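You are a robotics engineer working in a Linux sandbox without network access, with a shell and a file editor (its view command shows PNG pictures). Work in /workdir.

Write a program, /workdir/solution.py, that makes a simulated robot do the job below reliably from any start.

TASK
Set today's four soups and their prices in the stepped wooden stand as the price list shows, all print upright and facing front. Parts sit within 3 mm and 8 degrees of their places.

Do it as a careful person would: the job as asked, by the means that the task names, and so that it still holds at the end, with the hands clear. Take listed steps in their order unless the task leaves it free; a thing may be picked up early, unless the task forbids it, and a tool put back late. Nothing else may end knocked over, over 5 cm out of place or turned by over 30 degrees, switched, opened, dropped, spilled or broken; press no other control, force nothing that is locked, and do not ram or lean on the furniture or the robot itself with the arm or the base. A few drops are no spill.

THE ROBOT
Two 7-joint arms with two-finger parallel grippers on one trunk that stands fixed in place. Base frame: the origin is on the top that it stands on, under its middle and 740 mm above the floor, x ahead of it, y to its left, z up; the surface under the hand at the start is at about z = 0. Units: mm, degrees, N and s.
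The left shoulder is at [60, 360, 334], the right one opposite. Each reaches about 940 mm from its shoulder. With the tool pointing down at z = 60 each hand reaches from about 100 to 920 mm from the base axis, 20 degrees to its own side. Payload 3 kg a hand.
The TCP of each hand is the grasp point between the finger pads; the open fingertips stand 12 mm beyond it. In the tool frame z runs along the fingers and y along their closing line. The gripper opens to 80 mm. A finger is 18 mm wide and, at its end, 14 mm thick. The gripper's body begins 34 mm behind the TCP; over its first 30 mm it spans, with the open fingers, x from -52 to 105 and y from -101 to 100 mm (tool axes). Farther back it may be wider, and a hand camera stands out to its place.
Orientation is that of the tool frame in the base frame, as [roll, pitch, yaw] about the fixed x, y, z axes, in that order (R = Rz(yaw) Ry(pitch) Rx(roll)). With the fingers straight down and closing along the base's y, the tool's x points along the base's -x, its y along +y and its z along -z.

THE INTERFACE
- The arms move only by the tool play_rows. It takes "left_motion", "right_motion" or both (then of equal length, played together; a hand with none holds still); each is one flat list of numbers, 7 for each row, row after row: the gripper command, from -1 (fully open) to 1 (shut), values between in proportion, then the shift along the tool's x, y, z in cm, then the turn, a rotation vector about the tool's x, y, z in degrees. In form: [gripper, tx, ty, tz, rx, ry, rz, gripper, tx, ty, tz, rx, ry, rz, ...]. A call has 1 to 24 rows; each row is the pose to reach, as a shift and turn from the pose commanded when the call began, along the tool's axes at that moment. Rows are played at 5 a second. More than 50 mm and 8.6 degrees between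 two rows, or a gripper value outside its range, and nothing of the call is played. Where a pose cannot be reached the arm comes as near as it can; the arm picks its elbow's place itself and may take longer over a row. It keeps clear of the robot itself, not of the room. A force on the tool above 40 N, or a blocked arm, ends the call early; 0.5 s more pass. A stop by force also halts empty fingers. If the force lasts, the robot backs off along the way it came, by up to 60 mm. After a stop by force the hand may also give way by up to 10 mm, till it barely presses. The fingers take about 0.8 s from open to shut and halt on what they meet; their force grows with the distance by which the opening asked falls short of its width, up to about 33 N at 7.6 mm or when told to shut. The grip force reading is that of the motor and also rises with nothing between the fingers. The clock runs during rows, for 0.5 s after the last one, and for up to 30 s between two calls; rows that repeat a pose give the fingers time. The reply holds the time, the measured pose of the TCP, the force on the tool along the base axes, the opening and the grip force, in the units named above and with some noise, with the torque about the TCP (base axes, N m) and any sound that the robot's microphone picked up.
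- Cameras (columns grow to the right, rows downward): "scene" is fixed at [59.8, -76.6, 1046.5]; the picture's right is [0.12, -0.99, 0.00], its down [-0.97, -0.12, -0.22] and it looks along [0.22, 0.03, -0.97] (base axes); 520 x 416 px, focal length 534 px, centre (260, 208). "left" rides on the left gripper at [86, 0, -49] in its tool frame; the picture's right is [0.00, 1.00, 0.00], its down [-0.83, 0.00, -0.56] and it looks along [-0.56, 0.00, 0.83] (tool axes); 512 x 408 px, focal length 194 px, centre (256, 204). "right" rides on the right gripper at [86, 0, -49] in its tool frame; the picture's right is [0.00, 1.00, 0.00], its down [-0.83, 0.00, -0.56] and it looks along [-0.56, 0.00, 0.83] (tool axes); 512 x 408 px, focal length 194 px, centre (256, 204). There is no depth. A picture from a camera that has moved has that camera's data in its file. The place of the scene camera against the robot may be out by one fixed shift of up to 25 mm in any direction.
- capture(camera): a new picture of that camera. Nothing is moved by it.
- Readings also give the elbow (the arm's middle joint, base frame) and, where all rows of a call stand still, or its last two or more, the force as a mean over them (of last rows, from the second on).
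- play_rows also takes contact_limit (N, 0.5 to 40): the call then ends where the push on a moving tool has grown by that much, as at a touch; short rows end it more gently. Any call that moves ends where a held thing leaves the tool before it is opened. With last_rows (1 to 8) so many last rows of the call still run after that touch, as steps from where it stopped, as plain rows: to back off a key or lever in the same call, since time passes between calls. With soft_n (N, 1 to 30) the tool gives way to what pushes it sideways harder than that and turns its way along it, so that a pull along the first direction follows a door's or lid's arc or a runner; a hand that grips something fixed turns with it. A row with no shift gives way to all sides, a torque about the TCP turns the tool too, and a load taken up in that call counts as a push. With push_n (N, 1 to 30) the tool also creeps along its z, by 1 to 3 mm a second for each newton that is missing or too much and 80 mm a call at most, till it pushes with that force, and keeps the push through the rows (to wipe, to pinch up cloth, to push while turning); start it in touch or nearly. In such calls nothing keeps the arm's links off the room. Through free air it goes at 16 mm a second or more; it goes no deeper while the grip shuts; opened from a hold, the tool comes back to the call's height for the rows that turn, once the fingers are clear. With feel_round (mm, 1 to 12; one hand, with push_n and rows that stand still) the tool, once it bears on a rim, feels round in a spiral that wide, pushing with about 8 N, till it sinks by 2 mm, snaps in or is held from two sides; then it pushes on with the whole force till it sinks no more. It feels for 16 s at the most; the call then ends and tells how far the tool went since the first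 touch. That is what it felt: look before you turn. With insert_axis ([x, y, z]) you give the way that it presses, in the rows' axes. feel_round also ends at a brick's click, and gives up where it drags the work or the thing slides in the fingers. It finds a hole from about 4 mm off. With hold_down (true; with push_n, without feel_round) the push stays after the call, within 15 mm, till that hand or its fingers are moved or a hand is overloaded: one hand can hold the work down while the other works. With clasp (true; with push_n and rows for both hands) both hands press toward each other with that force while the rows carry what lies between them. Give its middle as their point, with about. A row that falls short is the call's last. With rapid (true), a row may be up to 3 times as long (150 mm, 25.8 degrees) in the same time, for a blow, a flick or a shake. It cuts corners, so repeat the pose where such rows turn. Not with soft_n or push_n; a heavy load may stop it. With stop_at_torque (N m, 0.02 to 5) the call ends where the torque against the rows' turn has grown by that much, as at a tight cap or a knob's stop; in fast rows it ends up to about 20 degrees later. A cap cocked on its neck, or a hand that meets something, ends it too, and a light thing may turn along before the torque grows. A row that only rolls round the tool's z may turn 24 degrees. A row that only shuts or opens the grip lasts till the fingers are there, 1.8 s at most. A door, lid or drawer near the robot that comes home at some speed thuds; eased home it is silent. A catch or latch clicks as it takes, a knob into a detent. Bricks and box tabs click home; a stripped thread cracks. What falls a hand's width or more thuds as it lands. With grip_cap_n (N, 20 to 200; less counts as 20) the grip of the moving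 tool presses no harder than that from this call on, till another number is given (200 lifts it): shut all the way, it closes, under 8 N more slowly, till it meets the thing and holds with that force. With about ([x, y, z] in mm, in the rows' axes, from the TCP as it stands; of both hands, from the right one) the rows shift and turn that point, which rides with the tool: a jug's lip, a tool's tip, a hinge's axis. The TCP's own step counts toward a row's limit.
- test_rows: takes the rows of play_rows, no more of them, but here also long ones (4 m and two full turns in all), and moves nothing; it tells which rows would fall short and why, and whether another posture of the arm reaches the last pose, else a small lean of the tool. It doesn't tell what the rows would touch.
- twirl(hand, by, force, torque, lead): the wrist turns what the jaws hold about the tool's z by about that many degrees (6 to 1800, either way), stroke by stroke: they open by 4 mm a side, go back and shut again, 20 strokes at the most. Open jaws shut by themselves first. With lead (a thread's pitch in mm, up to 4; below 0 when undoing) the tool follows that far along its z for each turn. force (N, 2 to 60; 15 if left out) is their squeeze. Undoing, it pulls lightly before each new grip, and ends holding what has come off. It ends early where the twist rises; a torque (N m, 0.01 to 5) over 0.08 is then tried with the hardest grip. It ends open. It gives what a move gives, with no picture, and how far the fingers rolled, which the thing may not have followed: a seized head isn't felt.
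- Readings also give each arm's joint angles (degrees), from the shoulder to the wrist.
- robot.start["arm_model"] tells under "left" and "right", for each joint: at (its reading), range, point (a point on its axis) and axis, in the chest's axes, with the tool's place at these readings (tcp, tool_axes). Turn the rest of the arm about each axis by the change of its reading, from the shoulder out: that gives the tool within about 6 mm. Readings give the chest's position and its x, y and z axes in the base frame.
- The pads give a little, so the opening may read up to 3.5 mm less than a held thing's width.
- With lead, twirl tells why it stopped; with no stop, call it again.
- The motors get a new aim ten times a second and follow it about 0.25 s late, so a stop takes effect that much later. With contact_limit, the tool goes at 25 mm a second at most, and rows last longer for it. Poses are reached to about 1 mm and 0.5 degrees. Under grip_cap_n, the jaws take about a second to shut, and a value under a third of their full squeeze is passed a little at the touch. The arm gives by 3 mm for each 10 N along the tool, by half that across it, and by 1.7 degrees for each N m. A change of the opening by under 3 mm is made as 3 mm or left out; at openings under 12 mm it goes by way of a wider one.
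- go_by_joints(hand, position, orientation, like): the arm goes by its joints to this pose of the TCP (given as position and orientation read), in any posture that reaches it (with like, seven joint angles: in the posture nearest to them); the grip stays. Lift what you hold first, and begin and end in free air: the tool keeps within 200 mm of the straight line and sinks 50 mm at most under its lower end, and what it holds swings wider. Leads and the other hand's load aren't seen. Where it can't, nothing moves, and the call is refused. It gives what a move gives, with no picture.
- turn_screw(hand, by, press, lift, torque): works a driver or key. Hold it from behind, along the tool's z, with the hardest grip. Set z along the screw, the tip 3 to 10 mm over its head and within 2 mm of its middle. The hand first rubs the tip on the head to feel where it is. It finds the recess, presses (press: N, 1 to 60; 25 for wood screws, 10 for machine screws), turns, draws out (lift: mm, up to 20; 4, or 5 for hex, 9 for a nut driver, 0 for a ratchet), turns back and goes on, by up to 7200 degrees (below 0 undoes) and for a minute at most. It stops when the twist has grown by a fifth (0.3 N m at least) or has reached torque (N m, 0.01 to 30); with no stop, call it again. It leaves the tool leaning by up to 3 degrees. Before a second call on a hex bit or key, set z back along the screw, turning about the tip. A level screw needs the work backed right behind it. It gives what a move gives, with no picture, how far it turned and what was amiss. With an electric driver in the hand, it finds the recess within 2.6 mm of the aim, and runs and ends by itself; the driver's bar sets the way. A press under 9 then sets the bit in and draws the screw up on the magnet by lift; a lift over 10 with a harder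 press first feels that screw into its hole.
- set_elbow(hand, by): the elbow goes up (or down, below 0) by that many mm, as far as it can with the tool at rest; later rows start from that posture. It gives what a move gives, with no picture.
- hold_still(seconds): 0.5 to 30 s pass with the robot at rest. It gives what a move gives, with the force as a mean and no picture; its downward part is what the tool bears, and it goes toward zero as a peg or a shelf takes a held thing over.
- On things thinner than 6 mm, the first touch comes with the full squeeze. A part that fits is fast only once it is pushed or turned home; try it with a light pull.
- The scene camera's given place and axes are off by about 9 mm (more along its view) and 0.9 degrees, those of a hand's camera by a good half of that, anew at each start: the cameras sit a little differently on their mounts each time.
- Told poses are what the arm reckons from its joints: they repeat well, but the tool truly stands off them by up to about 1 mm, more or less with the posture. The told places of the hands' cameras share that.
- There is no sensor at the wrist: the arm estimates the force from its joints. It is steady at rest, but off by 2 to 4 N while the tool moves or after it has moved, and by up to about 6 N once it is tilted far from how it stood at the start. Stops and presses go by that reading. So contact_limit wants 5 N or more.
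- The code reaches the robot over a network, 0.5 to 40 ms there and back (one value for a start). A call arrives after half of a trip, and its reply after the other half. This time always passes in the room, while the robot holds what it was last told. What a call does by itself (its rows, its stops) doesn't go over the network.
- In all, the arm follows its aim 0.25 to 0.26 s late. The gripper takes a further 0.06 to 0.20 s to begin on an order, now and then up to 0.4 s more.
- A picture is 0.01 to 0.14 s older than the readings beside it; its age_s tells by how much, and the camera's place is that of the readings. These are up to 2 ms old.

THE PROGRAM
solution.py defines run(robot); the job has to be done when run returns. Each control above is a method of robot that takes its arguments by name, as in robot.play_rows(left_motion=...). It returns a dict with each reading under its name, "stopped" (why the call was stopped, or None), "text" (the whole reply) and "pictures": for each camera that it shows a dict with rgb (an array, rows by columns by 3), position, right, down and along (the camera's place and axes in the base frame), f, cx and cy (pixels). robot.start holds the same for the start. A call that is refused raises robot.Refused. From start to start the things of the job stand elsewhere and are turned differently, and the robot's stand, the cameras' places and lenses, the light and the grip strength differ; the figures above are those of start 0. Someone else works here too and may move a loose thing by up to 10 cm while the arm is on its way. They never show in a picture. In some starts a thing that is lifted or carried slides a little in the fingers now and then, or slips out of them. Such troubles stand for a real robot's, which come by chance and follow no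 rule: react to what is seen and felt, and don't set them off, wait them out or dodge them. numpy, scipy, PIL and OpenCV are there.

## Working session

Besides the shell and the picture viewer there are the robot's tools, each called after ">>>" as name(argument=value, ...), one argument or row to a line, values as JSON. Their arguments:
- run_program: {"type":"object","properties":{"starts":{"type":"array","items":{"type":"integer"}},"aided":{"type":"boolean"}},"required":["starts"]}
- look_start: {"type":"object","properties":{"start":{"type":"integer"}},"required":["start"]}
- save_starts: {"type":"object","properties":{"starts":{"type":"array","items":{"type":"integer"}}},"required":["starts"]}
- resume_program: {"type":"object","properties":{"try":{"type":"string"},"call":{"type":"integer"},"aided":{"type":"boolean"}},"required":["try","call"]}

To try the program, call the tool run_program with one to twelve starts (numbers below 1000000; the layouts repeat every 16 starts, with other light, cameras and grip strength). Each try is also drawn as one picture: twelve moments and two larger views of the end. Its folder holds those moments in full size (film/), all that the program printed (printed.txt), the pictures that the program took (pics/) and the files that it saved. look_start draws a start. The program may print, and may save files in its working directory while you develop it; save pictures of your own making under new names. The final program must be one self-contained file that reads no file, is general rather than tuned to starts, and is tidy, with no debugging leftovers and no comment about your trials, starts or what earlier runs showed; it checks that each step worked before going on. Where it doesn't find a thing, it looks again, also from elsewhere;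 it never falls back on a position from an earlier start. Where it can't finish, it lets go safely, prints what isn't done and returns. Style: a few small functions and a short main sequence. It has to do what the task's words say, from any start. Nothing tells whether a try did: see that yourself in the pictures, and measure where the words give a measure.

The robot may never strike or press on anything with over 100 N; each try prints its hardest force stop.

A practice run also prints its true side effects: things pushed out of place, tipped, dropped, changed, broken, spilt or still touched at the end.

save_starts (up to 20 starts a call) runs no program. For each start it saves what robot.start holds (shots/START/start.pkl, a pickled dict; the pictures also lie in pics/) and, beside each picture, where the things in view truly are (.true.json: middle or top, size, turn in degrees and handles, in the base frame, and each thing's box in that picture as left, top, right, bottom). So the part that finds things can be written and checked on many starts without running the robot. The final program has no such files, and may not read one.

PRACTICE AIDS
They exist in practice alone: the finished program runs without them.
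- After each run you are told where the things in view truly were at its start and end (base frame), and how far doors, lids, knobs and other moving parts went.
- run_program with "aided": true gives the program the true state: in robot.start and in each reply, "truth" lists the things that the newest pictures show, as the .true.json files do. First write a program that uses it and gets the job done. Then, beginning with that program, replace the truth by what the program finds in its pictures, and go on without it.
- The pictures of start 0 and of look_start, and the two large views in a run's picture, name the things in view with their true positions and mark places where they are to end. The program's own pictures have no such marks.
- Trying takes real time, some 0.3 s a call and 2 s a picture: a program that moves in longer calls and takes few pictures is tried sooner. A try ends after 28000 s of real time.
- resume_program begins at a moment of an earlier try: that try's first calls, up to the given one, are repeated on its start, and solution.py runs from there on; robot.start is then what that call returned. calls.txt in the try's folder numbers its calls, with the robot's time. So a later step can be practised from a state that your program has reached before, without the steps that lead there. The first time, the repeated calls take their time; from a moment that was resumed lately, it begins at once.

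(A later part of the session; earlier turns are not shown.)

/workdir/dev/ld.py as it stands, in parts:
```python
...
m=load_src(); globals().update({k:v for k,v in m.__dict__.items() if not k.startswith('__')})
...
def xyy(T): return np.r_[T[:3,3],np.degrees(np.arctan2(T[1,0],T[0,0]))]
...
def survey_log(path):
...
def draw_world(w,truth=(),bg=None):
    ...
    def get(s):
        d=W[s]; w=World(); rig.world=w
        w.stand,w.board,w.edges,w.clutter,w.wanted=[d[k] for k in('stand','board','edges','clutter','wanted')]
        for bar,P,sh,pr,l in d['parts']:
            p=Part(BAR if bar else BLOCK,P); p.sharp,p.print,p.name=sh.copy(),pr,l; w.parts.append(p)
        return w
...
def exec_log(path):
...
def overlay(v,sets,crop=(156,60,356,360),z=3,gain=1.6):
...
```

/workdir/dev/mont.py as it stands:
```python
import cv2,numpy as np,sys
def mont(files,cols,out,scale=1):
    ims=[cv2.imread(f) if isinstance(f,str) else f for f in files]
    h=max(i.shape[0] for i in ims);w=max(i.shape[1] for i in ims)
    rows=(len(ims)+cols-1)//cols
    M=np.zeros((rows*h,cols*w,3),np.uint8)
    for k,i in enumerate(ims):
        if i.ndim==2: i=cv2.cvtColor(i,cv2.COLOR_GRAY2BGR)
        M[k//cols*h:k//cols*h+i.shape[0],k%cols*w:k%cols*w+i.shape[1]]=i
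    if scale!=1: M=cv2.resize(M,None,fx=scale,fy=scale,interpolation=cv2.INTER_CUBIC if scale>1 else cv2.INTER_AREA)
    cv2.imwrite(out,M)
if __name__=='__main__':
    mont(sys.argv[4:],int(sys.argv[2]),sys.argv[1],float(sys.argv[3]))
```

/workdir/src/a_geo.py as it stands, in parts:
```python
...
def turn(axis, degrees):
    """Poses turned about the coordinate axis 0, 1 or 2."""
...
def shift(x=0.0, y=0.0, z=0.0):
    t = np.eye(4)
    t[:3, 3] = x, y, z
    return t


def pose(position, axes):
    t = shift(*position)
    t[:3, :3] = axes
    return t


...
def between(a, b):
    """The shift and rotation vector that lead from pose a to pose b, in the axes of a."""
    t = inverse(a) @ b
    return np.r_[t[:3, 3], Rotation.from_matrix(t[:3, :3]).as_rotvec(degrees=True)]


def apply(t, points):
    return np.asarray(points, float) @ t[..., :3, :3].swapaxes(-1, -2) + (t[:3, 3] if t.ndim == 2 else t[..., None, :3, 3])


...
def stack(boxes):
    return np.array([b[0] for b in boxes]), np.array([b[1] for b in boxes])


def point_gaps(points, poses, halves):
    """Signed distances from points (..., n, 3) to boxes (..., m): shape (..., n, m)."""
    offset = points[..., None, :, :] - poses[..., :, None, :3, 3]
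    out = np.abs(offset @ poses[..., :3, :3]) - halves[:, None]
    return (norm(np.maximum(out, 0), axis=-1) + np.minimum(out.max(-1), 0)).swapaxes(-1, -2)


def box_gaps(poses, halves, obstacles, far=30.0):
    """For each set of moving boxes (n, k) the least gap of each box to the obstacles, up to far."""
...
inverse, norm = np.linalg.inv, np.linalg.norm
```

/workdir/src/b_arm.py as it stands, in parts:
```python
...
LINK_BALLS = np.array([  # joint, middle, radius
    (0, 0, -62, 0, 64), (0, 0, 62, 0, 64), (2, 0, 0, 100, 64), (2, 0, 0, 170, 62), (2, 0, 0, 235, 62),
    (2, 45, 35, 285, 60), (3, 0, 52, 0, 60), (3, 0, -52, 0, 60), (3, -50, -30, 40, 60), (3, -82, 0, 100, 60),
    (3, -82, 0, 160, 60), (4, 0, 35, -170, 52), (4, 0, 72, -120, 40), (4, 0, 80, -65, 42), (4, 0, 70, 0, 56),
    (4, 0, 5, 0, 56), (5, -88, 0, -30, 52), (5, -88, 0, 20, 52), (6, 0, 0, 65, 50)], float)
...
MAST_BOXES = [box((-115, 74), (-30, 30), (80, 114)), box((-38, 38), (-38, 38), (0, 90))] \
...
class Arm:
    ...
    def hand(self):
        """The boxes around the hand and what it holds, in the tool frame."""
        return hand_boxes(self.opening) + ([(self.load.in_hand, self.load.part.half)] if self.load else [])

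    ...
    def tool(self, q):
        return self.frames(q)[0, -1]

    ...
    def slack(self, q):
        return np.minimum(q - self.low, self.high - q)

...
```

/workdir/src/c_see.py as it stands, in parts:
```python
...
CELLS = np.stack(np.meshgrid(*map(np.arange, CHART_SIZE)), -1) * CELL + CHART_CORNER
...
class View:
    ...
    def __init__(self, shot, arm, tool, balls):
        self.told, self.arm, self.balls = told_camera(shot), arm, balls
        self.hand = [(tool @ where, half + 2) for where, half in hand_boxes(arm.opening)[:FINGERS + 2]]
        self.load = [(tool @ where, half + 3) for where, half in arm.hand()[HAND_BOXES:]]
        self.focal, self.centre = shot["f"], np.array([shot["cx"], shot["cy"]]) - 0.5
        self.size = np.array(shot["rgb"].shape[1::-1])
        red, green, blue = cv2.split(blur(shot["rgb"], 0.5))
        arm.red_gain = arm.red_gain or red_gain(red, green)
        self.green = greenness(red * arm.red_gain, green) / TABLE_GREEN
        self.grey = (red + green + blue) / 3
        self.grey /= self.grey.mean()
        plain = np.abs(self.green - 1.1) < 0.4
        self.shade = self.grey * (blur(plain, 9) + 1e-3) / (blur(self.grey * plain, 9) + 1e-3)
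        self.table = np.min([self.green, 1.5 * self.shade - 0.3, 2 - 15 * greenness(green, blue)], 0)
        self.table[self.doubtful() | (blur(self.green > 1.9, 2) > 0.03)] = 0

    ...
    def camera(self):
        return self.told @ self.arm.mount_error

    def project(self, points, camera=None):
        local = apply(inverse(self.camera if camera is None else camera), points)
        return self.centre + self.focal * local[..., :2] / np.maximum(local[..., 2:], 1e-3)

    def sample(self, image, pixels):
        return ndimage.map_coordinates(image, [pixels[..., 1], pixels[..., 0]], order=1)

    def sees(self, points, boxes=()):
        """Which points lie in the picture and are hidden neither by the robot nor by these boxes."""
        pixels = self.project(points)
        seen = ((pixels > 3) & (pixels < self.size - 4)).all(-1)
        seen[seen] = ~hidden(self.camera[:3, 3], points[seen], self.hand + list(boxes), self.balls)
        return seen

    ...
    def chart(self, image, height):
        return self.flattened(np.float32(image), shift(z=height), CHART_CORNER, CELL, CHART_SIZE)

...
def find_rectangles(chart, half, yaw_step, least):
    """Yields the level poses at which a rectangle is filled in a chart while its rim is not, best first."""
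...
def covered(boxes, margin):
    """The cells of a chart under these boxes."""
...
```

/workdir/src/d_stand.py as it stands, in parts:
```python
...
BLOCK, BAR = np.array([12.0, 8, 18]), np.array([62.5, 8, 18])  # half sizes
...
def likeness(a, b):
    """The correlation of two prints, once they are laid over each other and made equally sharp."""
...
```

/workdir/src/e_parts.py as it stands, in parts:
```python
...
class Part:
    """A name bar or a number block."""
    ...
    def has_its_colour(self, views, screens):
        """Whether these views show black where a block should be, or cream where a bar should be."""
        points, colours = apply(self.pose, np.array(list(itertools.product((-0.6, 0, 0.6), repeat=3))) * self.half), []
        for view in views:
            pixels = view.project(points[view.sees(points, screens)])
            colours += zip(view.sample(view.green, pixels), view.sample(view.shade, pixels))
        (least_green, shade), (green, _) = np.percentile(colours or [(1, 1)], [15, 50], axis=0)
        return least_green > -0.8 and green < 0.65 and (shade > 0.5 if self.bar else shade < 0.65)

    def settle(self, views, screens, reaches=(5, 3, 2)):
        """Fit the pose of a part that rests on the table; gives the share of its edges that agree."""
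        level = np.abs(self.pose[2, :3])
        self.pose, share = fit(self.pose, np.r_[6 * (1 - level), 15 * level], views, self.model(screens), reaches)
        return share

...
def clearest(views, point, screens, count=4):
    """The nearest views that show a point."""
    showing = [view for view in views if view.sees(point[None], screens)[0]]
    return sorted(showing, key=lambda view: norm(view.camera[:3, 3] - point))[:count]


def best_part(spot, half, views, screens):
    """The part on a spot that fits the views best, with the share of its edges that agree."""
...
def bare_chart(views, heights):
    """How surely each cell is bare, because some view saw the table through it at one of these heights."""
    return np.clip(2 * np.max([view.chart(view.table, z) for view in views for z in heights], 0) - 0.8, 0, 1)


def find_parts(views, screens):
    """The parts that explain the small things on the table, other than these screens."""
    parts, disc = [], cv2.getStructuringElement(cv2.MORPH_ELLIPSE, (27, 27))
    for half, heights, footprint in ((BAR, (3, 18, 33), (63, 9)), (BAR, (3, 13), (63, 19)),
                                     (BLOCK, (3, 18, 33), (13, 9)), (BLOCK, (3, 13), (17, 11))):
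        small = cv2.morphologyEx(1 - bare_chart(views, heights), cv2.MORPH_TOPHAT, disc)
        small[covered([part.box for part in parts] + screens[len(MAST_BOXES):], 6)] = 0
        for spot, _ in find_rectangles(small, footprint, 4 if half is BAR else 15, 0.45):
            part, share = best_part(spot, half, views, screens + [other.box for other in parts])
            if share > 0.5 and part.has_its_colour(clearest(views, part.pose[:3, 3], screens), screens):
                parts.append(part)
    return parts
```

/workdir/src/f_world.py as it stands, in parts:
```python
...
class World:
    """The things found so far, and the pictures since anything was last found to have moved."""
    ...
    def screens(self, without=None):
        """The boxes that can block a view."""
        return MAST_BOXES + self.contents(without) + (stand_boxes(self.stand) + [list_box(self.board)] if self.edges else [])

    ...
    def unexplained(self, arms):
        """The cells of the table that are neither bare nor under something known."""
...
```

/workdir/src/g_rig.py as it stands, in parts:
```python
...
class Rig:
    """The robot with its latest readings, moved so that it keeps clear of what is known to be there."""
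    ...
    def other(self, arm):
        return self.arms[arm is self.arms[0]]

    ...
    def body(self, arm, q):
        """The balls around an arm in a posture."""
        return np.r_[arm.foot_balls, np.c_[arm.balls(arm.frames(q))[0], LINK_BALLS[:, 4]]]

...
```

```bash
cd /workdir && cat > dev/t40.py <<'E'
from ld import *
for r in ('019','020','021','022'):
    try: start,D=pickle.load(open(f'/workdir/runs/{r}_start5/ref.pkl','rb'))
    except Exception as e: print(r,e); continue
    class R: pass
    R.start=start; rig=Rig(R,World()); A={a.name:a for a in rig.arms}
    print(r,len(D),sum(d[3] for d in D))
    out=[]
    for d in D:
        arm=A[d[0]]; o=rig.other(arm); b=rig.body(o,o.rest); P,H=stack(arm.hand()); T=arm.tool(d[2])
        g=(point_gaps(b[:,:3],T@P,H)-b[:,3:]).min()
        gl=(norm(rig.body(arm,d[2])[5:,None,:3]-b[:,:3],axis=2)-LINK_BALLS[:,4,None]-b[:,3]).min()
        gf=box_gaps((T@P)[None],H,stack(o.foot_boxes),200).min()
        out.append((min(g,gl),d[3],g,gl,gf,T[:3,3].round(),d[2].round(),arm.slack(d[2]).min(),d[1].round()))
    for o in sorted(out,key=lambda o:o[0])[:8]+[o for o in out if not o[1]][:10]: print('  ',o[1],'%.0f %.0f %.0f'%o[2:5],o[5],o[6],'%.0f'%o[7],o[8] if not o[1] else '')
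print(arm.low,arm.high)
E
cd dev && python t40.py | cut -c1-200; cat ../runs/021_start5/printed.txt | cut -c1-250 | head -30
```

```text
019 200 198
   True 28 94 200 [-23. 161. 426.] [ 102.    1.  -16.  107.   37.   89. -114.] 62 
   True 28 55 200 [ 208. -504.  470.] [  81.   42.    2.   56.  -45.   38. -149.] 50 
   True 30 99 200 [ 252. -211.  322.] [  93.    4.  -18.  120.  -26.   43. -129.] 54 
   True 31 49 200 [ 197. -448.  439.] [ 79.  46.  16.  43. -40.  74.  25.] 37 
   True 33 137 200 [149. 188. 382.] [  94.   -2.  -17.  115.   12.   65. -154.] 55 
   True 35 135 200 [ 99. 359. 458.] [  57.   39.   32.   56.   27.   90. -128.] 50 
   True 35 148 200 [  90. -176.  395.] [ 96. -14. -11. 131.   7.  44. -94.] 43 
   True 36 95 200 [ 238. -188.  302.] [102.  -1. -27. 130. -38.  35.  94.] 25 
   False 61 54 200 [ 182. -292.  501.] [  93.   27.   -8.   59.  -24.  100. -106.] 53 [ 62.  38. -10.  44.  15. 138.  48.]
   False 50 54 200 [ 155. -355.  482.] [ 84.  39.   9.  41. -25.  99. -86.] 35 [ 44. -20.   6. 144.  22.  48. -75.]
020 [Errno 2] No such file or directory: '/workdir/runs/020_start5/ref.pkl'
021 [Errno 2] No such file or directory: '/workdir/runs/021_start5/ref.pkl'
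022 74 71
   False -7 42 132 [ 180. -225.  260.] [ 75.  13.   3. 113.  -1.  54.  79.] 40 [ 12.   2.  65. 129.  -2.  50.  79.]
   False -7 42 133 [180. 225. 260.] [ 75.  13.   3. 113.  -1.  54.  79.] 40 [ 12.   2.  65. 129.  -3.  50.  79.]
   True 20 75 92 [ 180. -150.  160.] [ 67.  11.  10. 133.  -3.  36.  79.] 40 
   True 20 75 93 [180. 150. 160.] [ 67.  11.  10. 133.  -3.  36.  79.] 40 
   True 26 97 178 [ 260. -300.  260.] [68. 29.  6. 89. -3. 62. 75.] 44 
   True 26 64 179 [260. 300. 260.] [68. 29.  6. 89. -3. 62. 75.] 44 
   True 29 88 133 [ 180. -150.  260.] [  9.   3.  68. 129.  -3.  50.  79.] 40 
   True 29 88 133 [180. 150. 260.] [  8.   3.  69. 129.  -3.  50.  79.] 40 
   False 32 83 89 [ 260. -300.  160.] [70. 36.  4. 93. -3. 51. 75.] 44 [67. 40.  0. 85. -0. 55. 67.]
   False -7 42 132 [ 180. -225.  260.] [ 75.  13.   3. 113.  -1.  54.  79.] 40 [ 12.   2.  65. 129.  -2.  50.  79.]
   False -7 42 133 [180. 225. 260.] [ 75.  13.   3. 113.  -1.  54.  79.] 40 [ 12.   2.  65. 129.  -3.  50.  79.]
[-164.  -99. -164.    6. -164.  -33. -209.] [164.  99. 164. 174. 164. 179. 119.]
[274.5 232.  153.5] [ 124.2   15.  -102.5  153.6 -152.5  -32.6 -120. ]
no [  76.    8.    0.  138.    0.   33. -105.] [ 181. -125.  158.] it found no way there; nothing moved
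no [  88.   10.  -26.  142.  -38.   17. -109.] [ 294. -100.  153.] it found no way there; nothing moved
no [ 100.   12.  -51.  146.  -76.    0. -112.] [331. -42. 146.] it found no way there; nothing moved
ok [ 112.   13.  -77.  150. -114.  -16. -116.] [ 111.   13.  -75.  149. -118.  -16. -112.] [314.4, 70.1, 135.3]
no [  76.    8.    0.  138.    0.   33. -105.] [ 181. -125.  158.] it found no way there; nothing moved
[[274.0, 232.0, 153.0], [296.0, 147.0, 139.0], [315.0, 70.0, 135.0], [327.0, 6.0, 139.0], [331.0, -42.0, 146.0], [321.0, -77.0, 151.0], [294.0, -100.0, 153.0], [248.0, -115.0, 154.0], [181.0, -125.0, 158.0]]
```

```bash
cd /workdir && cat > dev/t41.py <<'E'
from ld import *
d,rig,w,view=exec_log('/workdir/runs/'+sys.argv[1])
S=d['states'][int(sys.argv[2]) if len(sys.argv)>2 else 0]
last={}
for i,s in enumerate(d['shots'][:S['n']]):
    for t in s['truth']:
        k=t.get('id',t.get('name')); 
        last.setdefault(k,[]).append((i,t))
print(d['shots'][10]['truth'][:2])
E
cd dev && python t41.py 018_start4 | cut -c1-900; cat ../runs/018_start4/printed.txt | cut -c1-200 | head; ls ../runs/018_start4 | head -20
```

```text
[{'name': 'price stand', 'centre': [318.0, -64.0, 44.0], 'size': [302.0, 200.0, 88.0], 'yaw': 86.0, 'tilt': 0, 'foot_top_z': [0.0, 88.0]}, {'name': 'clam chowder name bar', 'centre': [453.0, 252.0, 18.0], 'size': [125.0, 16.0, 36.0], 'yaw': 95.0, 'tilt': 0, 'foot_top_z': [0.0, 36.0]}]
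real 525 cpu 130 pics 56
Traceback (most recent call last):
  File "solution.py", line 1566, in run
    _run(R())
    ~~~~^^^^^
  File "solution.py", line 1526, in run
calls.txt
film
film.png
log.pkl
notes.txt
pics
printed.txt
solution.py
```

```bash
cd /workdir && cat > dev/t41.py <<'E'
from ld import *
d,rig,w,view=exec_log('/workdir/runs/'+sys.argv[1])
S=d['states'][int(sys.argv[2]) if len(sys.argv)>2 else 0]
seen={}
for i,s in enumerate(d['shots'][:S['n']]):
    for t in s['truth']:
        seen.setdefault((t['name'],tuple(t['centre']),t['yaw'],t['tilt']),[]).append(i)
parts=[]
for bar,P,sh,pr in S['parts']:
    p=Part(BAR if bar else BLOCK,P); p.sharp,p.print=sh,pr; parts.append(p)
for k,I in sorted(seen.items()):
    p=min(parts,key=lambda p:norm(p.pose[:3,3]-k[1])); e=norm(p.pose[:3,3]-k[1])
    L=sorted(((likeness(g,p.print),pl) for pl,g in w.wanted.items()),reverse=True) if p.print is not None else [(0,0)]
    print('%-28s'%k[0],k[1:],I[0],I[-1],'| err %.1f'%e,*(('dyaw %.0f'%((xyy(p.pose)[3]-k[2]+180)%360-180),p.sharp.round(1),'%.3f'%L[0][0],L[0][1]) if e<8 else ()))
E
cd dev && python t41.py 018_start4 | cut -c1-200;  python t41.py 018_start5 | cut -c1-200
```

```text
black bean name bar          ((272.0, 237.0, 18.0), 98.0, 0) 0 45 | err 0.7 dyaw -0 [1.3 1.3 0.  1.2] 0.985 (0, 0)
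clam chowder name bar        ((453.0, 252.0, 18.0), 95.0, 0) 0 45 | err 0.9 dyaw 0 [1.1 1.1 0.  1.3] 0.979 (3, 0)
number eight block           ((132.0, -458.0, 18.0), -168.0, 0) 0 45 | err 0.9 dyaw -0 [0.9 1.2 0.  1.1] 0.993 (2, 2)
number four block            ((343.0, -251.0, 18.0), -62.0, 0) 0 45 | err 0.3 dyaw -1 [1.  1.  0.  1.8] 0.996 (1, 3)
number four block            ((541.0, -311.0, 18.0), -63.0, 0) 0 45 | err 0.5 dyaw -0 [1.  1.  0.  1.1] 0.996 (1, 3)
number nine block            ((256.0, -490.0, 18.0), -87.0, 0) 0 45 | err 0.2 dyaw -1 [0.9 0.9 0.  1. ] 0.953 (1, 4)
number nine block            ((341.0, -372.0, 18.0), 138.0, 0) 0 45 | err 0.8 dyaw 4 [1.  1.  0.  0.8] 0.995 (3, 4)
number nine block            ((465.0, -232.0, 18.0), -90.0, 0) 0 45 | err 0.4 dyaw 1 [1.1 1.1 0.  1.2] 0.995 (3, 4)
number nine block            ((492.0, -347.0, 18.0), 131.0, 0) 0 45 | err 1.0 dyaw 0 [1.  1.  0.  1.1] 0.991 (0, 2)
number one block             ((185.0, -294.0, 18.0), -60.0, 0) 0 45 | err 1.0 dyaw -1 [0.6 0.8 0.  1. ] 0.996 (3, 1)
number one block             ((294.0, -386.0, 18.0), -142.0, 0) 0 45 | err 0.6 dyaw 3 [0.9 0.9 0.  1.3] 0.996 (1, 1)
number two block             ((450.0, -356.0, 18.0), -120.0, 0) 0 45 | err 0.4 dyaw -2 [0.9 1.  0.  1.4] 0.992 (3, 2)
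number zero block            ((389.0, -535.0, 18.0), -132.0, 0) 0 45 | err 0.2 dyaw 0 [1.  1.  0.  0.9] 0.995 (1, 2)
price stand                  ((318.0, -64.0, 44.0), 86.0, 0) 0 45 | err 164.7
tomato basil name bar        ((177.0, 206.0, 18.0), 142.0, 0) 0 45 | err 0.4 dyaw -0 [1.  1.  0.  0.8] 0.983 (2, 0)
tortilla name bar            ((476.0, -22.0, 18.0), 76.0, 0) 0 45 | err 0.9 dyaw 0 [0.8 0.8 0.  1.1] 0.981 (1, 0)
black bean name bar          ((263.0, 210.0, 18.0), -118.0, 0) 0 32 | err 0.6 dyaw 0 [0.8 0.8 0.  1.2] 0.982 (0, 0)
clam chowder name bar        ((529.0, 233.0, 18.0), 89.0, 0) 0 32 | err 0.4 dyaw -0 [1.1 1.1 0.  1.1] 0.970 (3, 0)
number eight block           ((484.0, -231.0, 18.0), 17.0, 0) 0 32 | err 1.0 dyaw -3 [0.9 0.9 0.  0.7] 0.994 (2, 2)
number four block            ((209.0, -241.0, 18.0), 92.0, 0) 0 32 | err 0.2 dyaw 2 [1.1 1.1 0.  0.9] 0.996 (2, 3)
number four block            ((276.0, -212.0, 18.0), -117.0, 0) 0 32 | err 0.5 dyaw 4 [1.  1.  0.  1.1] 0.995 (2, 3)
number nine block            ((242.0, -295.0, 18.0), 120.0, 0) 0 32 | err 0.1 dyaw 2 [1.  1.  0.  1.2] 0.997 (0, 2)
number nine block            ((256.0, -516.0, 18.0), 53.0, 0) 19 32 | err 0.8 dyaw -1 [1.2 1.2 0.  1.5] 0.996 (0, 2)
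number nine block            ((308.0, -412.0, 18.0), -92.0, 0) 0 32 | err 0.3 dyaw -2 [0.9 0.9 0.  1.2] 0.997 (0, 2)
number nine block            ((364.0, -288.0, 18.0), 14.0, 0) 0 32 | err 1.1 dyaw 0 [1.  1.  0.  1.5] 0.996 (0, 2)
number nine block            ((386.0, -470.0, 18.0), 59.0, 0) 0 32 | err 0.1 dyaw -1 [1.3 1.3 0.  1.7] 0.996 (0, 2)
number one block             ((165.0, -429.0, 18.0), 145.0, 0) 0 32 | err 0.6 dyaw -0 [1.3 1.3 0.  1.1] 0.995 (3, 1)
number one block             ((459.0, -478.0, 18.0), 108.0, 0) 0 32 | err 0.4 dyaw 4 [0.9 0.9 0.  1.6] 0.996 (3, 1)
number two block             ((358.0, -351.0, 18.0), -143.0, 0) 0 32 | err 0.5 dyaw 0 [1.  1.  0.  1.4] 0.923 (3, 2)
number zero block            ((294.0, -470.0, 18.0), 66.0, 0) 0 32 | err 0.2 dyaw -1 [1.  1.  0.  1.1] 0.995 (1, 2)
price stand                  ((279.0, -43.0, 44.0), -2.0, 0) 0 32 | err 171.5
tomato basil name bar        ((124.0, 178.0, 18.0), -64.0, 0) 0 29 | err 0.3 dyaw 0 [0.6 0.9 0.  1. ] 0.925 (2, 0)
tortilla name bar            ((415.0, 173.0, 18.0), -125.0, 0) 0 32 | err 0.6 dyaw 0 [0.9 0.9 0.  1. ] 0.978 (1, 0)
```

```bash
cd /workdir && cat > dev/t42.py <<'E'
from ld import *
d,rig,w,view=exec_log('/workdir/runs/'+sys.argv[1])
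S=d['states'][0]
w.views=[view(i) for i in range(S['n'])]; w.clutter=S['clutter']; w.stand=S['stand']
for bar,P,sh,pr in S['parts']:
    p=Part(BAR if bar else BLOCK,P); p.sharp,p.print=sh,pr; w.parts.append(p)
im=draw_world(w)
g=[cv2.resize(np.uint8(255*p.print.clip(0,1)),None,fx=2,fy=2) for p in w.parts if not p.bar]
g=cv2.cvtColor(np.hstack(g),cv2.COLOR_GRAY2BGR); g=cv2.copyMakeBorder(g,0,0,0,800-g.shape[1],0)
cv2.imwrite('/tmp/a.png',cv2.resize(np.vstack([im,g]),None,fx=1.5,fy=1.5))
print([p.pose[:2,3].round().tolist() for p in w.parts if not p.bar])
E
cd dev && python t42.py 018_start4 | cut -c1-400
```

```text
[[266.0, -270.0], [465.0, -232.0], [389.0, -535.0], [292.0, -321.0], [185.0, -295.0], [294.0, -386.0], [491.0, -347.0], [343.0, -251.0], [541.0, -311.0], [450.0, -356.0], [256.0, -490.0], [340.0, -372.0], [131.0, -459.0], [346.0, -430.0], [452.0, -510.0]]
```

View /tmp/a.png

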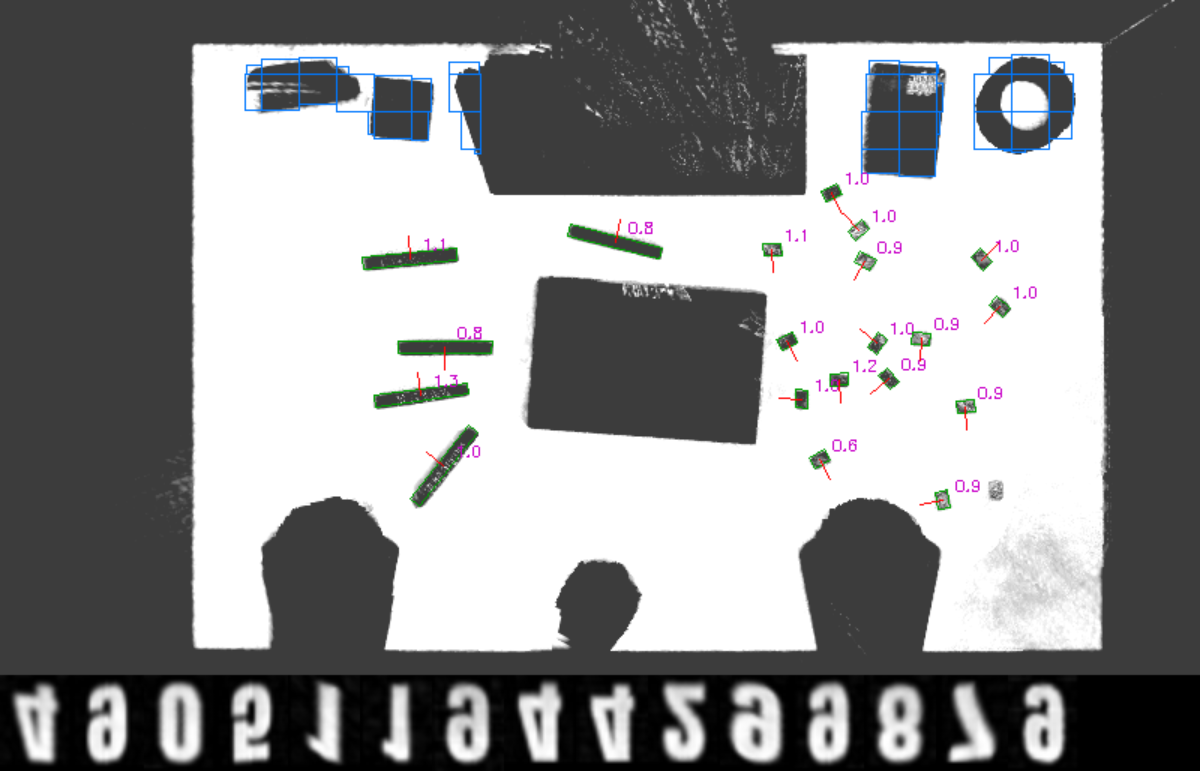

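```bash
cd /workdir && cat > dev/t43.py <<'E'
from ld import *
d,rig,w,view=exec_log('/workdir/runs/'+sys.argv[1])
S=d['states'][0]; c=np.array(list(map(float,sys.argv[2:4])))
V=[view(i) for i in range(S['n'])]
cell=norm(CELLS-c,axis=2)<7
r=[]
for i,v in enumerate(V):
    r.append((max(v.chart(v.table,z)[cell].mean() for z in (3,18,33)),i))
ims=[]
for val,i in sorted(r,reverse=True)[:8]:
    v=V[i]; p=v.project(np.r_[c,18.]); x,y=map(int,p)
    pts=v.project(np.array([np.r_[c,z] for z in (3,18,33)]))
    print(i,'%.2f'%val,v.arm.name,v.camera[:3,3].round(),p.round(),'green',v.sample(v.green,pts),'shade',v.sample(v.shade,pts),'table',v.sample(v.table,pts))
    raw=cv2.copyMakeBorder(v.raw[...,::-1],40,40,40,40,0)
    ims.append(cv2.resize(raw[max(y,0):max(y,0)+80,max(x,0):max(x,0)+80],(280,280),interpolation=cv2.INTER_NEAREST))
cv2.imwrite('/tmp/a.png',np.vstack([np.hstack(ims[:4]),np.hstack(ims[4:])]))
E
cd dev && python t43.py 018_start4 146 -528 | cut -c1-220
```

```text
29 0.53 left [ 220. -272.  168.] [93. 61.] green [0.43 0.68 0.02] shade [0.25 0.71 3.  ] table [0.07 0.68 0.02]
37 0.45 right [ 232. -633.  116.] [390.  74.] green [ 0.44  0.83 -0.01] shade [0.74 1.1  1.34] table [ 0.44  0.83 -0.01]
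44 0.45 right [ 182. -589.  110.] [250.  34.] green [ 0.92  0.65 -0.14] shade [1.04 0.89 2.39] table [ 0.92  0.65 -0.14]
40 0.33 right [ 152. -234.  241.] [52. 30.] green [0.7  0.49 0.02] shade [0.32 0.49 1.15] table [0.18 0.44 0.02]
34 0.27 right [ 166. -475.  212.] [272. 247.] green [ 0.58  0.15 -0.06] shade [0.44 0.79 1.42] table [ 0.37  0.15 -0.06]
45 0.25 left [ 279. -350.  131.] [156. 101.] green [0.58 0.58 0.09] shade [0.26 0.44 0.58] table [0.09 0.37 0.08]
41 0.21 right [ 173. -193.  261.] [42. -1.] green [0.81 0.   0.  ] shade [0.36 0.   0.  ] table [0.24 0.   0.  ]
0 0.13 right [ 378. -387.  520.] [176.  48.] green [ 0.88  0.19 -0.26] shade [0.25 0.59 1.43] table [ 0.08  0.13 -0.26]
```

View /tmp/a.png

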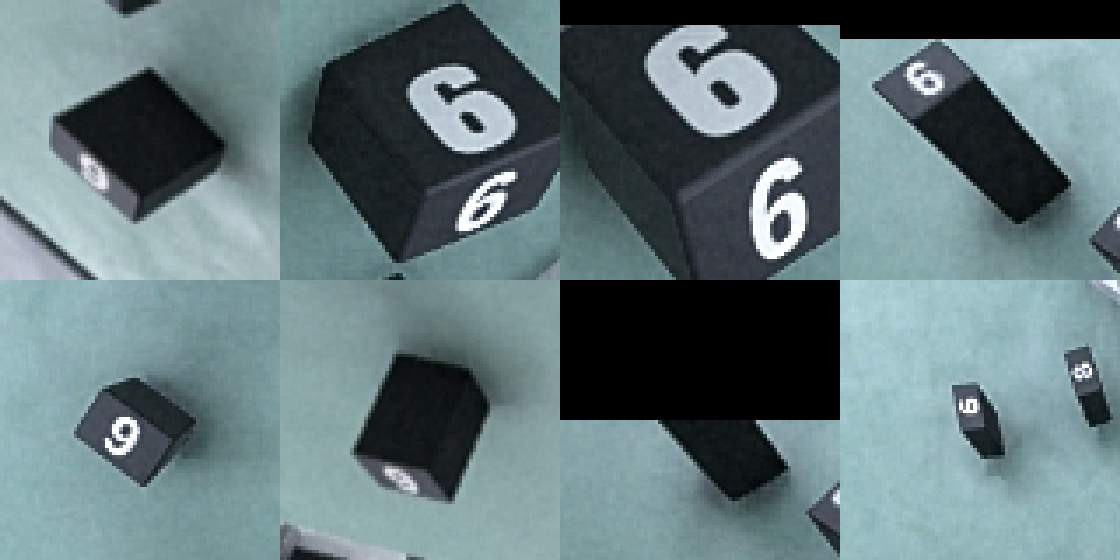

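```bash
cd /workdir && python - <<'E'
import re
s=open('src/c_see.py').read()
s=s.replace("""        plain = np.abs(self.green - 1.1) < 0.4
""","""        plain = (np.abs(self.green - 1.1) < 0.4) & (self.grey > 0.42)
""")
open('src/c_see.py','w').write(s)
E
cat > dev/t44.py <<'E'
from ld import *
L=sorted(glob.glob('/workdir/runs/007_start3?')+glob.glob('/workdir/runs/008_start5?')+glob.glob('/workdir/runs/013_start*'))+['/workdir/runs/018_start4']
for r in L:
    if '018' in r:
        d,rig,w,view=exec_log(r); S=d['states'][0]; w.views=[view(i) for i in range(S['n'])]
        for bar,P,sh,pr in S['parts']: w.parts.append(Part(BAR if bar else BLOCK,P))
    else: d,rig,w=survey_log(r)
    b=bare_chart(w.views,(3,18,33))
    v=[b[covered([p.box],-3)].mean() for p in w.parts]
    n=len(w.parts); old=w.parts; w.parts=[]
    f=find_parts(w.views,w.screens()); w.parts=f
    print(r[-11:],len(w.views),n,'found',len(f),'in parts: max %.2f mean %.2f'%(max(v),np.mean(v)),'unexpl',w.unexplained(rig.arms)[CELLS[...,0]<520].sum(),
      'new',[p.pose[:3,3].round().tolist() for p in f if min(norm(p.pose[:3,3]-o.pose[:3,3]) for o in old)>8],'lost',[p.pose[:3,3].round().tolist() for p in old if min(norm(p.pose[:3,3]-o.pose[:3,3]) for o in f)>8],flush=True)
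E
cd dev && timeout 560 python t44.py | cut -c1-220
```

```text
007_start32 42 20 found 21 in parts: max 0.14 mean 0.05 unexpl 0 new [[358.0, -355.0, 18.0]] lost []
007_start33 43 17 found 21 in parts: max 0.11 mean 0.04 unexpl 273 new [[506.0, -471.0, 18.0], [93.0, -32.0, 18.0], [87.0, -141.0, 18.0], [208.0, -306.0, 18.0]] lost []
008_start50 32 20 found 21 in parts: max 0.16 mean 0.05 unexpl 276 new [[173.0, -178.0, 18.0]] lost []
008_start51 44 21 found 21 in parts: max 0.11 mean 0.03 unexpl 0 new [] lost []
008_start52 34 21 found 20 in parts: max 0.11 mean 0.04 unexpl 646 new [] lost [[176.0, 206.0, 18.0]]
008_start53 32 21 found 21 in parts: max 0.12 mean 0.04 unexpl 0 new [] lost []
008_start54 33 21 found 21 in parts: max 0.11 mean 0.05 unexpl 150 new [] lost []
008_start55 37 19 found 20 in parts: max 0.15 mean 0.05 unexpl 86 new [[296.0, -224.0, 18.0]] lost []
008_start56 44 21 found 21 in parts: max 0.03 mean 0.00 unexpl 0 new [] lost []
013_start50 41 21 found 21 in parts: max 0.08 mean 0.03 unexpl 0 new [] lost []
013_start57 40 21 found 21 in parts: max 0.04 mean 0.01 unexpl 0 new [] lost []
013_start58 25 21 found 21 in parts: max 0.07 mean 0.02 unexpl 0 new [] lost []
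013_start59 23 21 found 21 in parts: max 0.07 mean 0.02 unexpl 0 new [] lost []
013_start60 33 21 found 20 in parts: max 0.04 mean 0.01 unexpl 90 new [] lost [[282.0, -161.0, 18.0]]
013_start61 42 21 found 22 in parts: max 0.03 mean 0.01 unexpl 45 new [[446.0, 444.0, 18.0]] lost []
013_start62 40 21 found 21 in parts: max 0.13 mean 0.03 unexpl 0 new [] lost []
013_start63 48 21 found 21 in parts: max 0.26 mean 0.08 unexpl 197 new [] lost []
/018_start4 46 20 found 21 in parts: max 0.07 mean 0.03 unexpl 16 new [[145.0, -529.0, 18.0]] lost []
```

```bash
cd /workdir && cat > dev/t45.py <<'E'
from ld import *
ims=[]
for r,c in (('008_start52',(176,206)),('013_start61',(446,444)),('008_start55',None),('013_start60',(282,-161))):
    d,rig,w=survey_log('/workdir/runs/'+r)
    w.parts=[]; w.parts=find_parts(w.views,w.screens()); w.clutter=[]
    im=draw_world(w,bg=bare_chart(w.views,(3,18,33)))
    if c: cv2.circle(im,(int(799-(c[1]+800)/2),int(449-(c[0]+100)/2)),25,(0,0,255))
    ims.append(im[20:440,120:760])
cv2.imwrite('/tmp/a.png',np.vstack([np.hstack(ims[:2]),np.hstack(ims[2:])]))
E
cd dev && timeout 560 python t45.py | cut -c1-220
```

```text
(no output)
```

View /tmp/a.png

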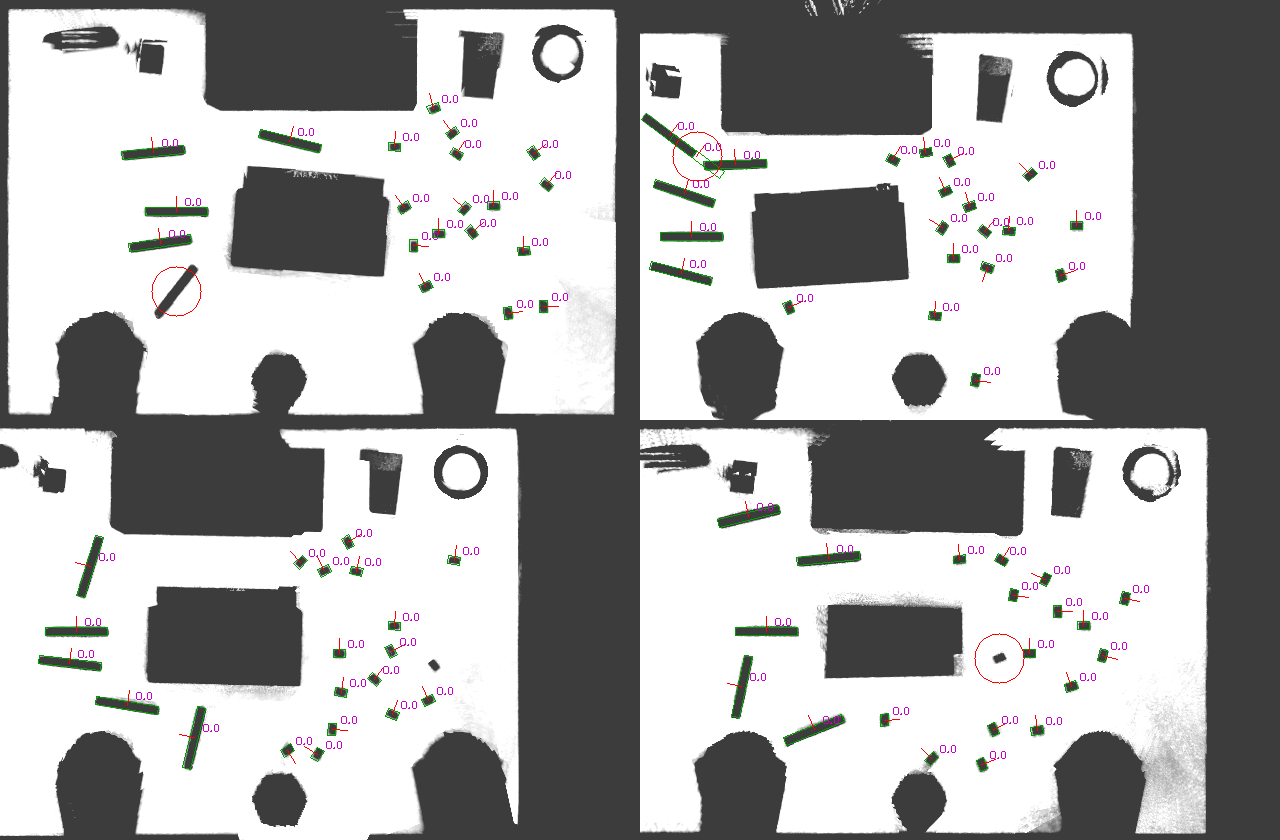

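```bash
cd /workdir && cat > dev/t46.py <<'E'
from ld import *
ims=[]
for r,c,half in (('008_start52',(176,206),BAR),('008_start55',(325,-383),BLOCK),('013_start60',(282,-161),BLOCK)):
    d,rig,w=survey_log('/workdir/runs/'+r)
    w.parts=[]; sc=w.screens()
    small = cv2.morphologyEx(1 - bare_chart(w.views, (3,18,33)), cv2.MORPH_TOPHAT, cv2.getStructuringElement(cv2.MORPH_ELLIPSE, (27, 27)))
    small[covered(sc[len(MAST_BOXES):], 6)] = 0
    for spot,s in find_rectangles(small,(63,9) if half is BAR else (13,9),4 if half is BAR else 15,.3):
        if norm(spot[:2,3]-c)<25:
            p,share=best_part(spot,half,w.views,sc); V=clearest(w.views,p.pose[:3,3],sc)
            print(r,xyy(spot),'%.2f'%s,xyy(p.pose),'%.2f'%share,p.has_its_colour(V,sc),[w.views.index(v) for v in V])
            points=apply(p.pose, np.array(list(m.itertools.product((-0.6, 0, 0.6), repeat=3))) * p.half)
            row=[]
            for v in V:
                px=v.project(points[v.sees(points,sc)]); print('   ',np.percentile(v.sample(v.green,px),[15,50]),np.percentile(v.sample(v.shade,px),[15,50]),'%.2f'%m.copy.copy(p).settle([v],sc))
                x,y=np.int32(v.project(p.pose[:3,3])).clip(60,(452,348))
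                row.append(overlay(v,[(apply(p.pose,np.concatenate(p.edges)[:,0]),(0,0,255))],(x-60,y-60,x+60,y+60),2.5,1.2))
            ims.append(np.hstack(row))
cv2.imwrite('/tmp/a.png',np.vstack(ims))
E
cd dev && timeout 560 python t46.py | cut -c1-220
```

```text
008_start52 [176. 208.   0. 144.] 0.94 [176.39 205.67  18.   141.74] 0.83 False [21, 29, 30, 24]
    [0.06 0.11] [0.45 0.8 ] 0.87
    [-0.14 -0.1 ] [1.44 1.64] 1.00
    [-0.01  0.09] [0.5  0.95] 0.95
    [-0.07  0.04] [0.34 0.74] 0.63
013_start60 [ 282. -160.    0.  120.] 0.87 [ 282.44 -160.58   18.    108.66] 0.68 False [18, 22, 23, 24]
    [0.14 0.27] [0.19 0.21] 0.75
    [-1.38 -0.27] [0.41 0.75] 0.40
    [-0.11  0.01] [0.09 0.13] 0.95
    [-1.06 -0.15] [0.12 0.15] 0.74
```

View /tmp/a.png

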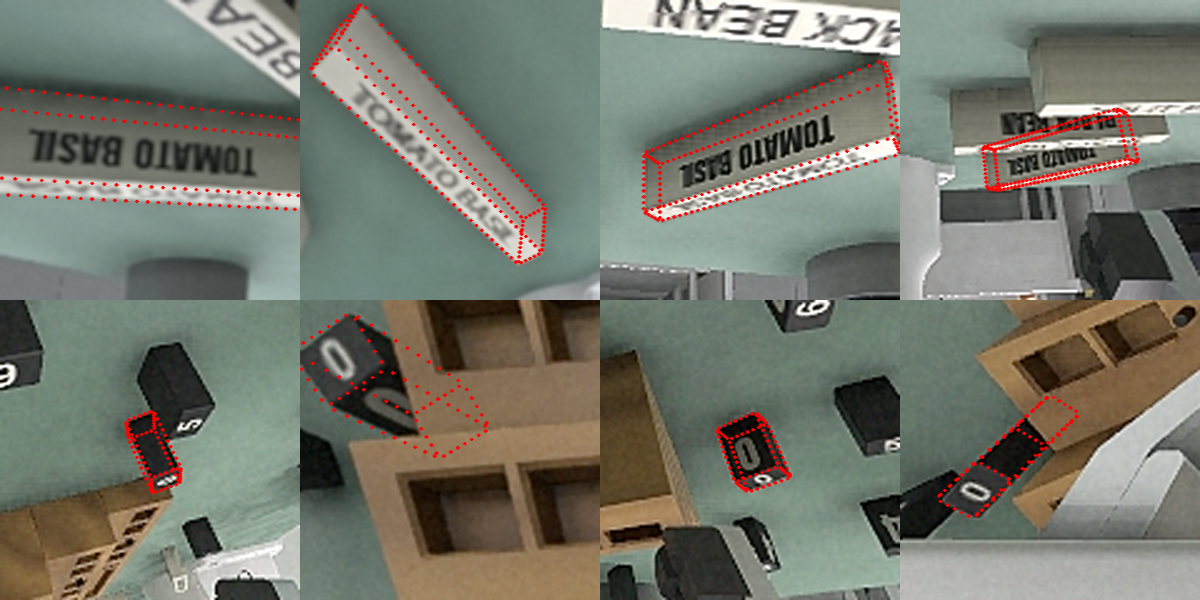

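```bash
cd /workdir && python - <<'E'
s=open('src/e_parts.py').read()
s=s.replace("""        (least_green, shade), (green, _) = np.percentile(colours or [(1, 1)], [15, 50], axis=0)
        return least_green > -0.8 and green < 0.65 and (shade > 0.5 if self.bar else shade < 0.65)
""","""        (least_green, least_shade), (green, shade) = np.percentile(colours or [(1, 1)], [15, 50], axis=0)
        return least_green > -0.8 and green < 0.65 and (shade > 0.55 if self.bar else least_shade < 0.6)
""")
s=s.replace("""            part, share = best_part(spot, half, views, screens + [other.box for other in parts])
            if share > 0.5 and part.has_its_colour(clearest(views, part.pose[:3, 3], screens), screens):
                parts.append(part)
""","""            others = screens + [other.box for other in parts]
            part, share = best_part(spot, half, views, others)
            if share > 0.5 and box_gaps(part.pose[None, None], half[None], stack(others)) > -4 \\
                    and part.has_its_colour(clearest(views, part.pose[:3, 3], others), others):
                parts.append(part)
""")
open('src/e_parts.py','w').write(s)
E
cd dev && sed -i "s/for r,c,half in .*/for r,c,half in (('008_start55',(268,-310),BLOCK),):/" t46.py && python t46.py | cut -c1-200
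```

```text
008_start55 [ 268. -310.    0.   45.] 0.85 [ 267.6  -309.91   18.     36.79] 0.47 True [35, 23, 22, 18]
    [0.06 0.21] [0.22 0.27] 0.88
    [0.32 0.4 ] [0.23 0.25] 0.86
    [0.06 0.16] [0.22 0.27] 0.97
    [0.03 0.07] [0.51 0.58] 0.79
```

View /tmp/a.png

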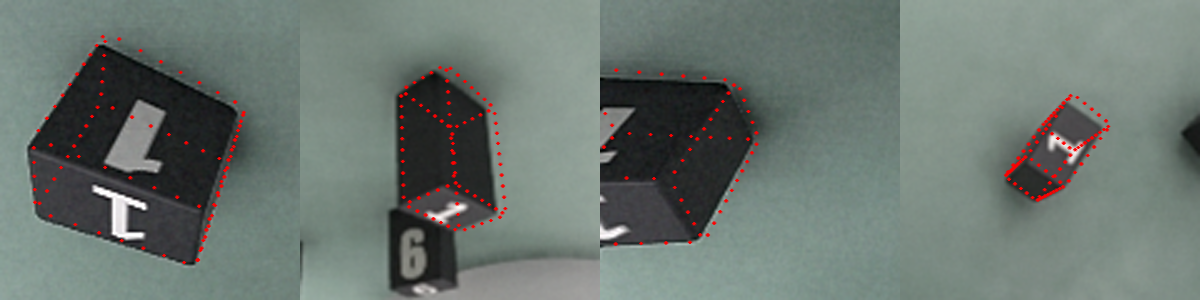

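```bash
cd /workdir/dev && cat > t47.py <<'E'
from ld import *
d,rig,w=survey_log('/workdir/runs/008_start55')
seen={}
for i,s in enumerate(d['shots']):
    for t in s.get('truth',[]):
        if 'one' in t['name'] or 'stand' in t['name']: seen.setdefault((t['name'],tuple(t['centre']),t['yaw']),[]).append(i)
for k,v in seen.items(): print(k,v[0],v[-1])
for i in (35,23,22,18):
    p=Part(BLOCK,shift(267.6,-309.9,18)@turn(2,36.8)); s=p.settle([w.views[i]],w.screens()); print(i,w.views[i].arm.name,w.views[i].camera[:3,3].round(),xyy(p.pose),s)
for a in rig.arms: print(between(np.eye(4),a.mount_error))
E
python t47.py | cut -c1-200; grep -n -i "stop" ../runs/008_start55/calls.txt | head -3 | cut -c1-200
```

```text
35 left [ 226. -233.  122.] [ 268.34 -311.57   18.     39.  ] 0.875
23 right [ 383. -305.   93.] [ 266.3  -308.01   18.     34.5 ] 0.8571428571428571
22 left [ 268. -203.  133.] [ 267.09 -312.15   18.     40.57] 0.967741935483871
18 right [ 329. -286.  199.] [ 268.75 -309.22   18.     37.62] 0.7857142857142857
[-2.92 -4.57 -5.49 -0.09  0.38 -0.02]
[-2.16 -1.96 -3.    0.35  0.12  0.12]
```

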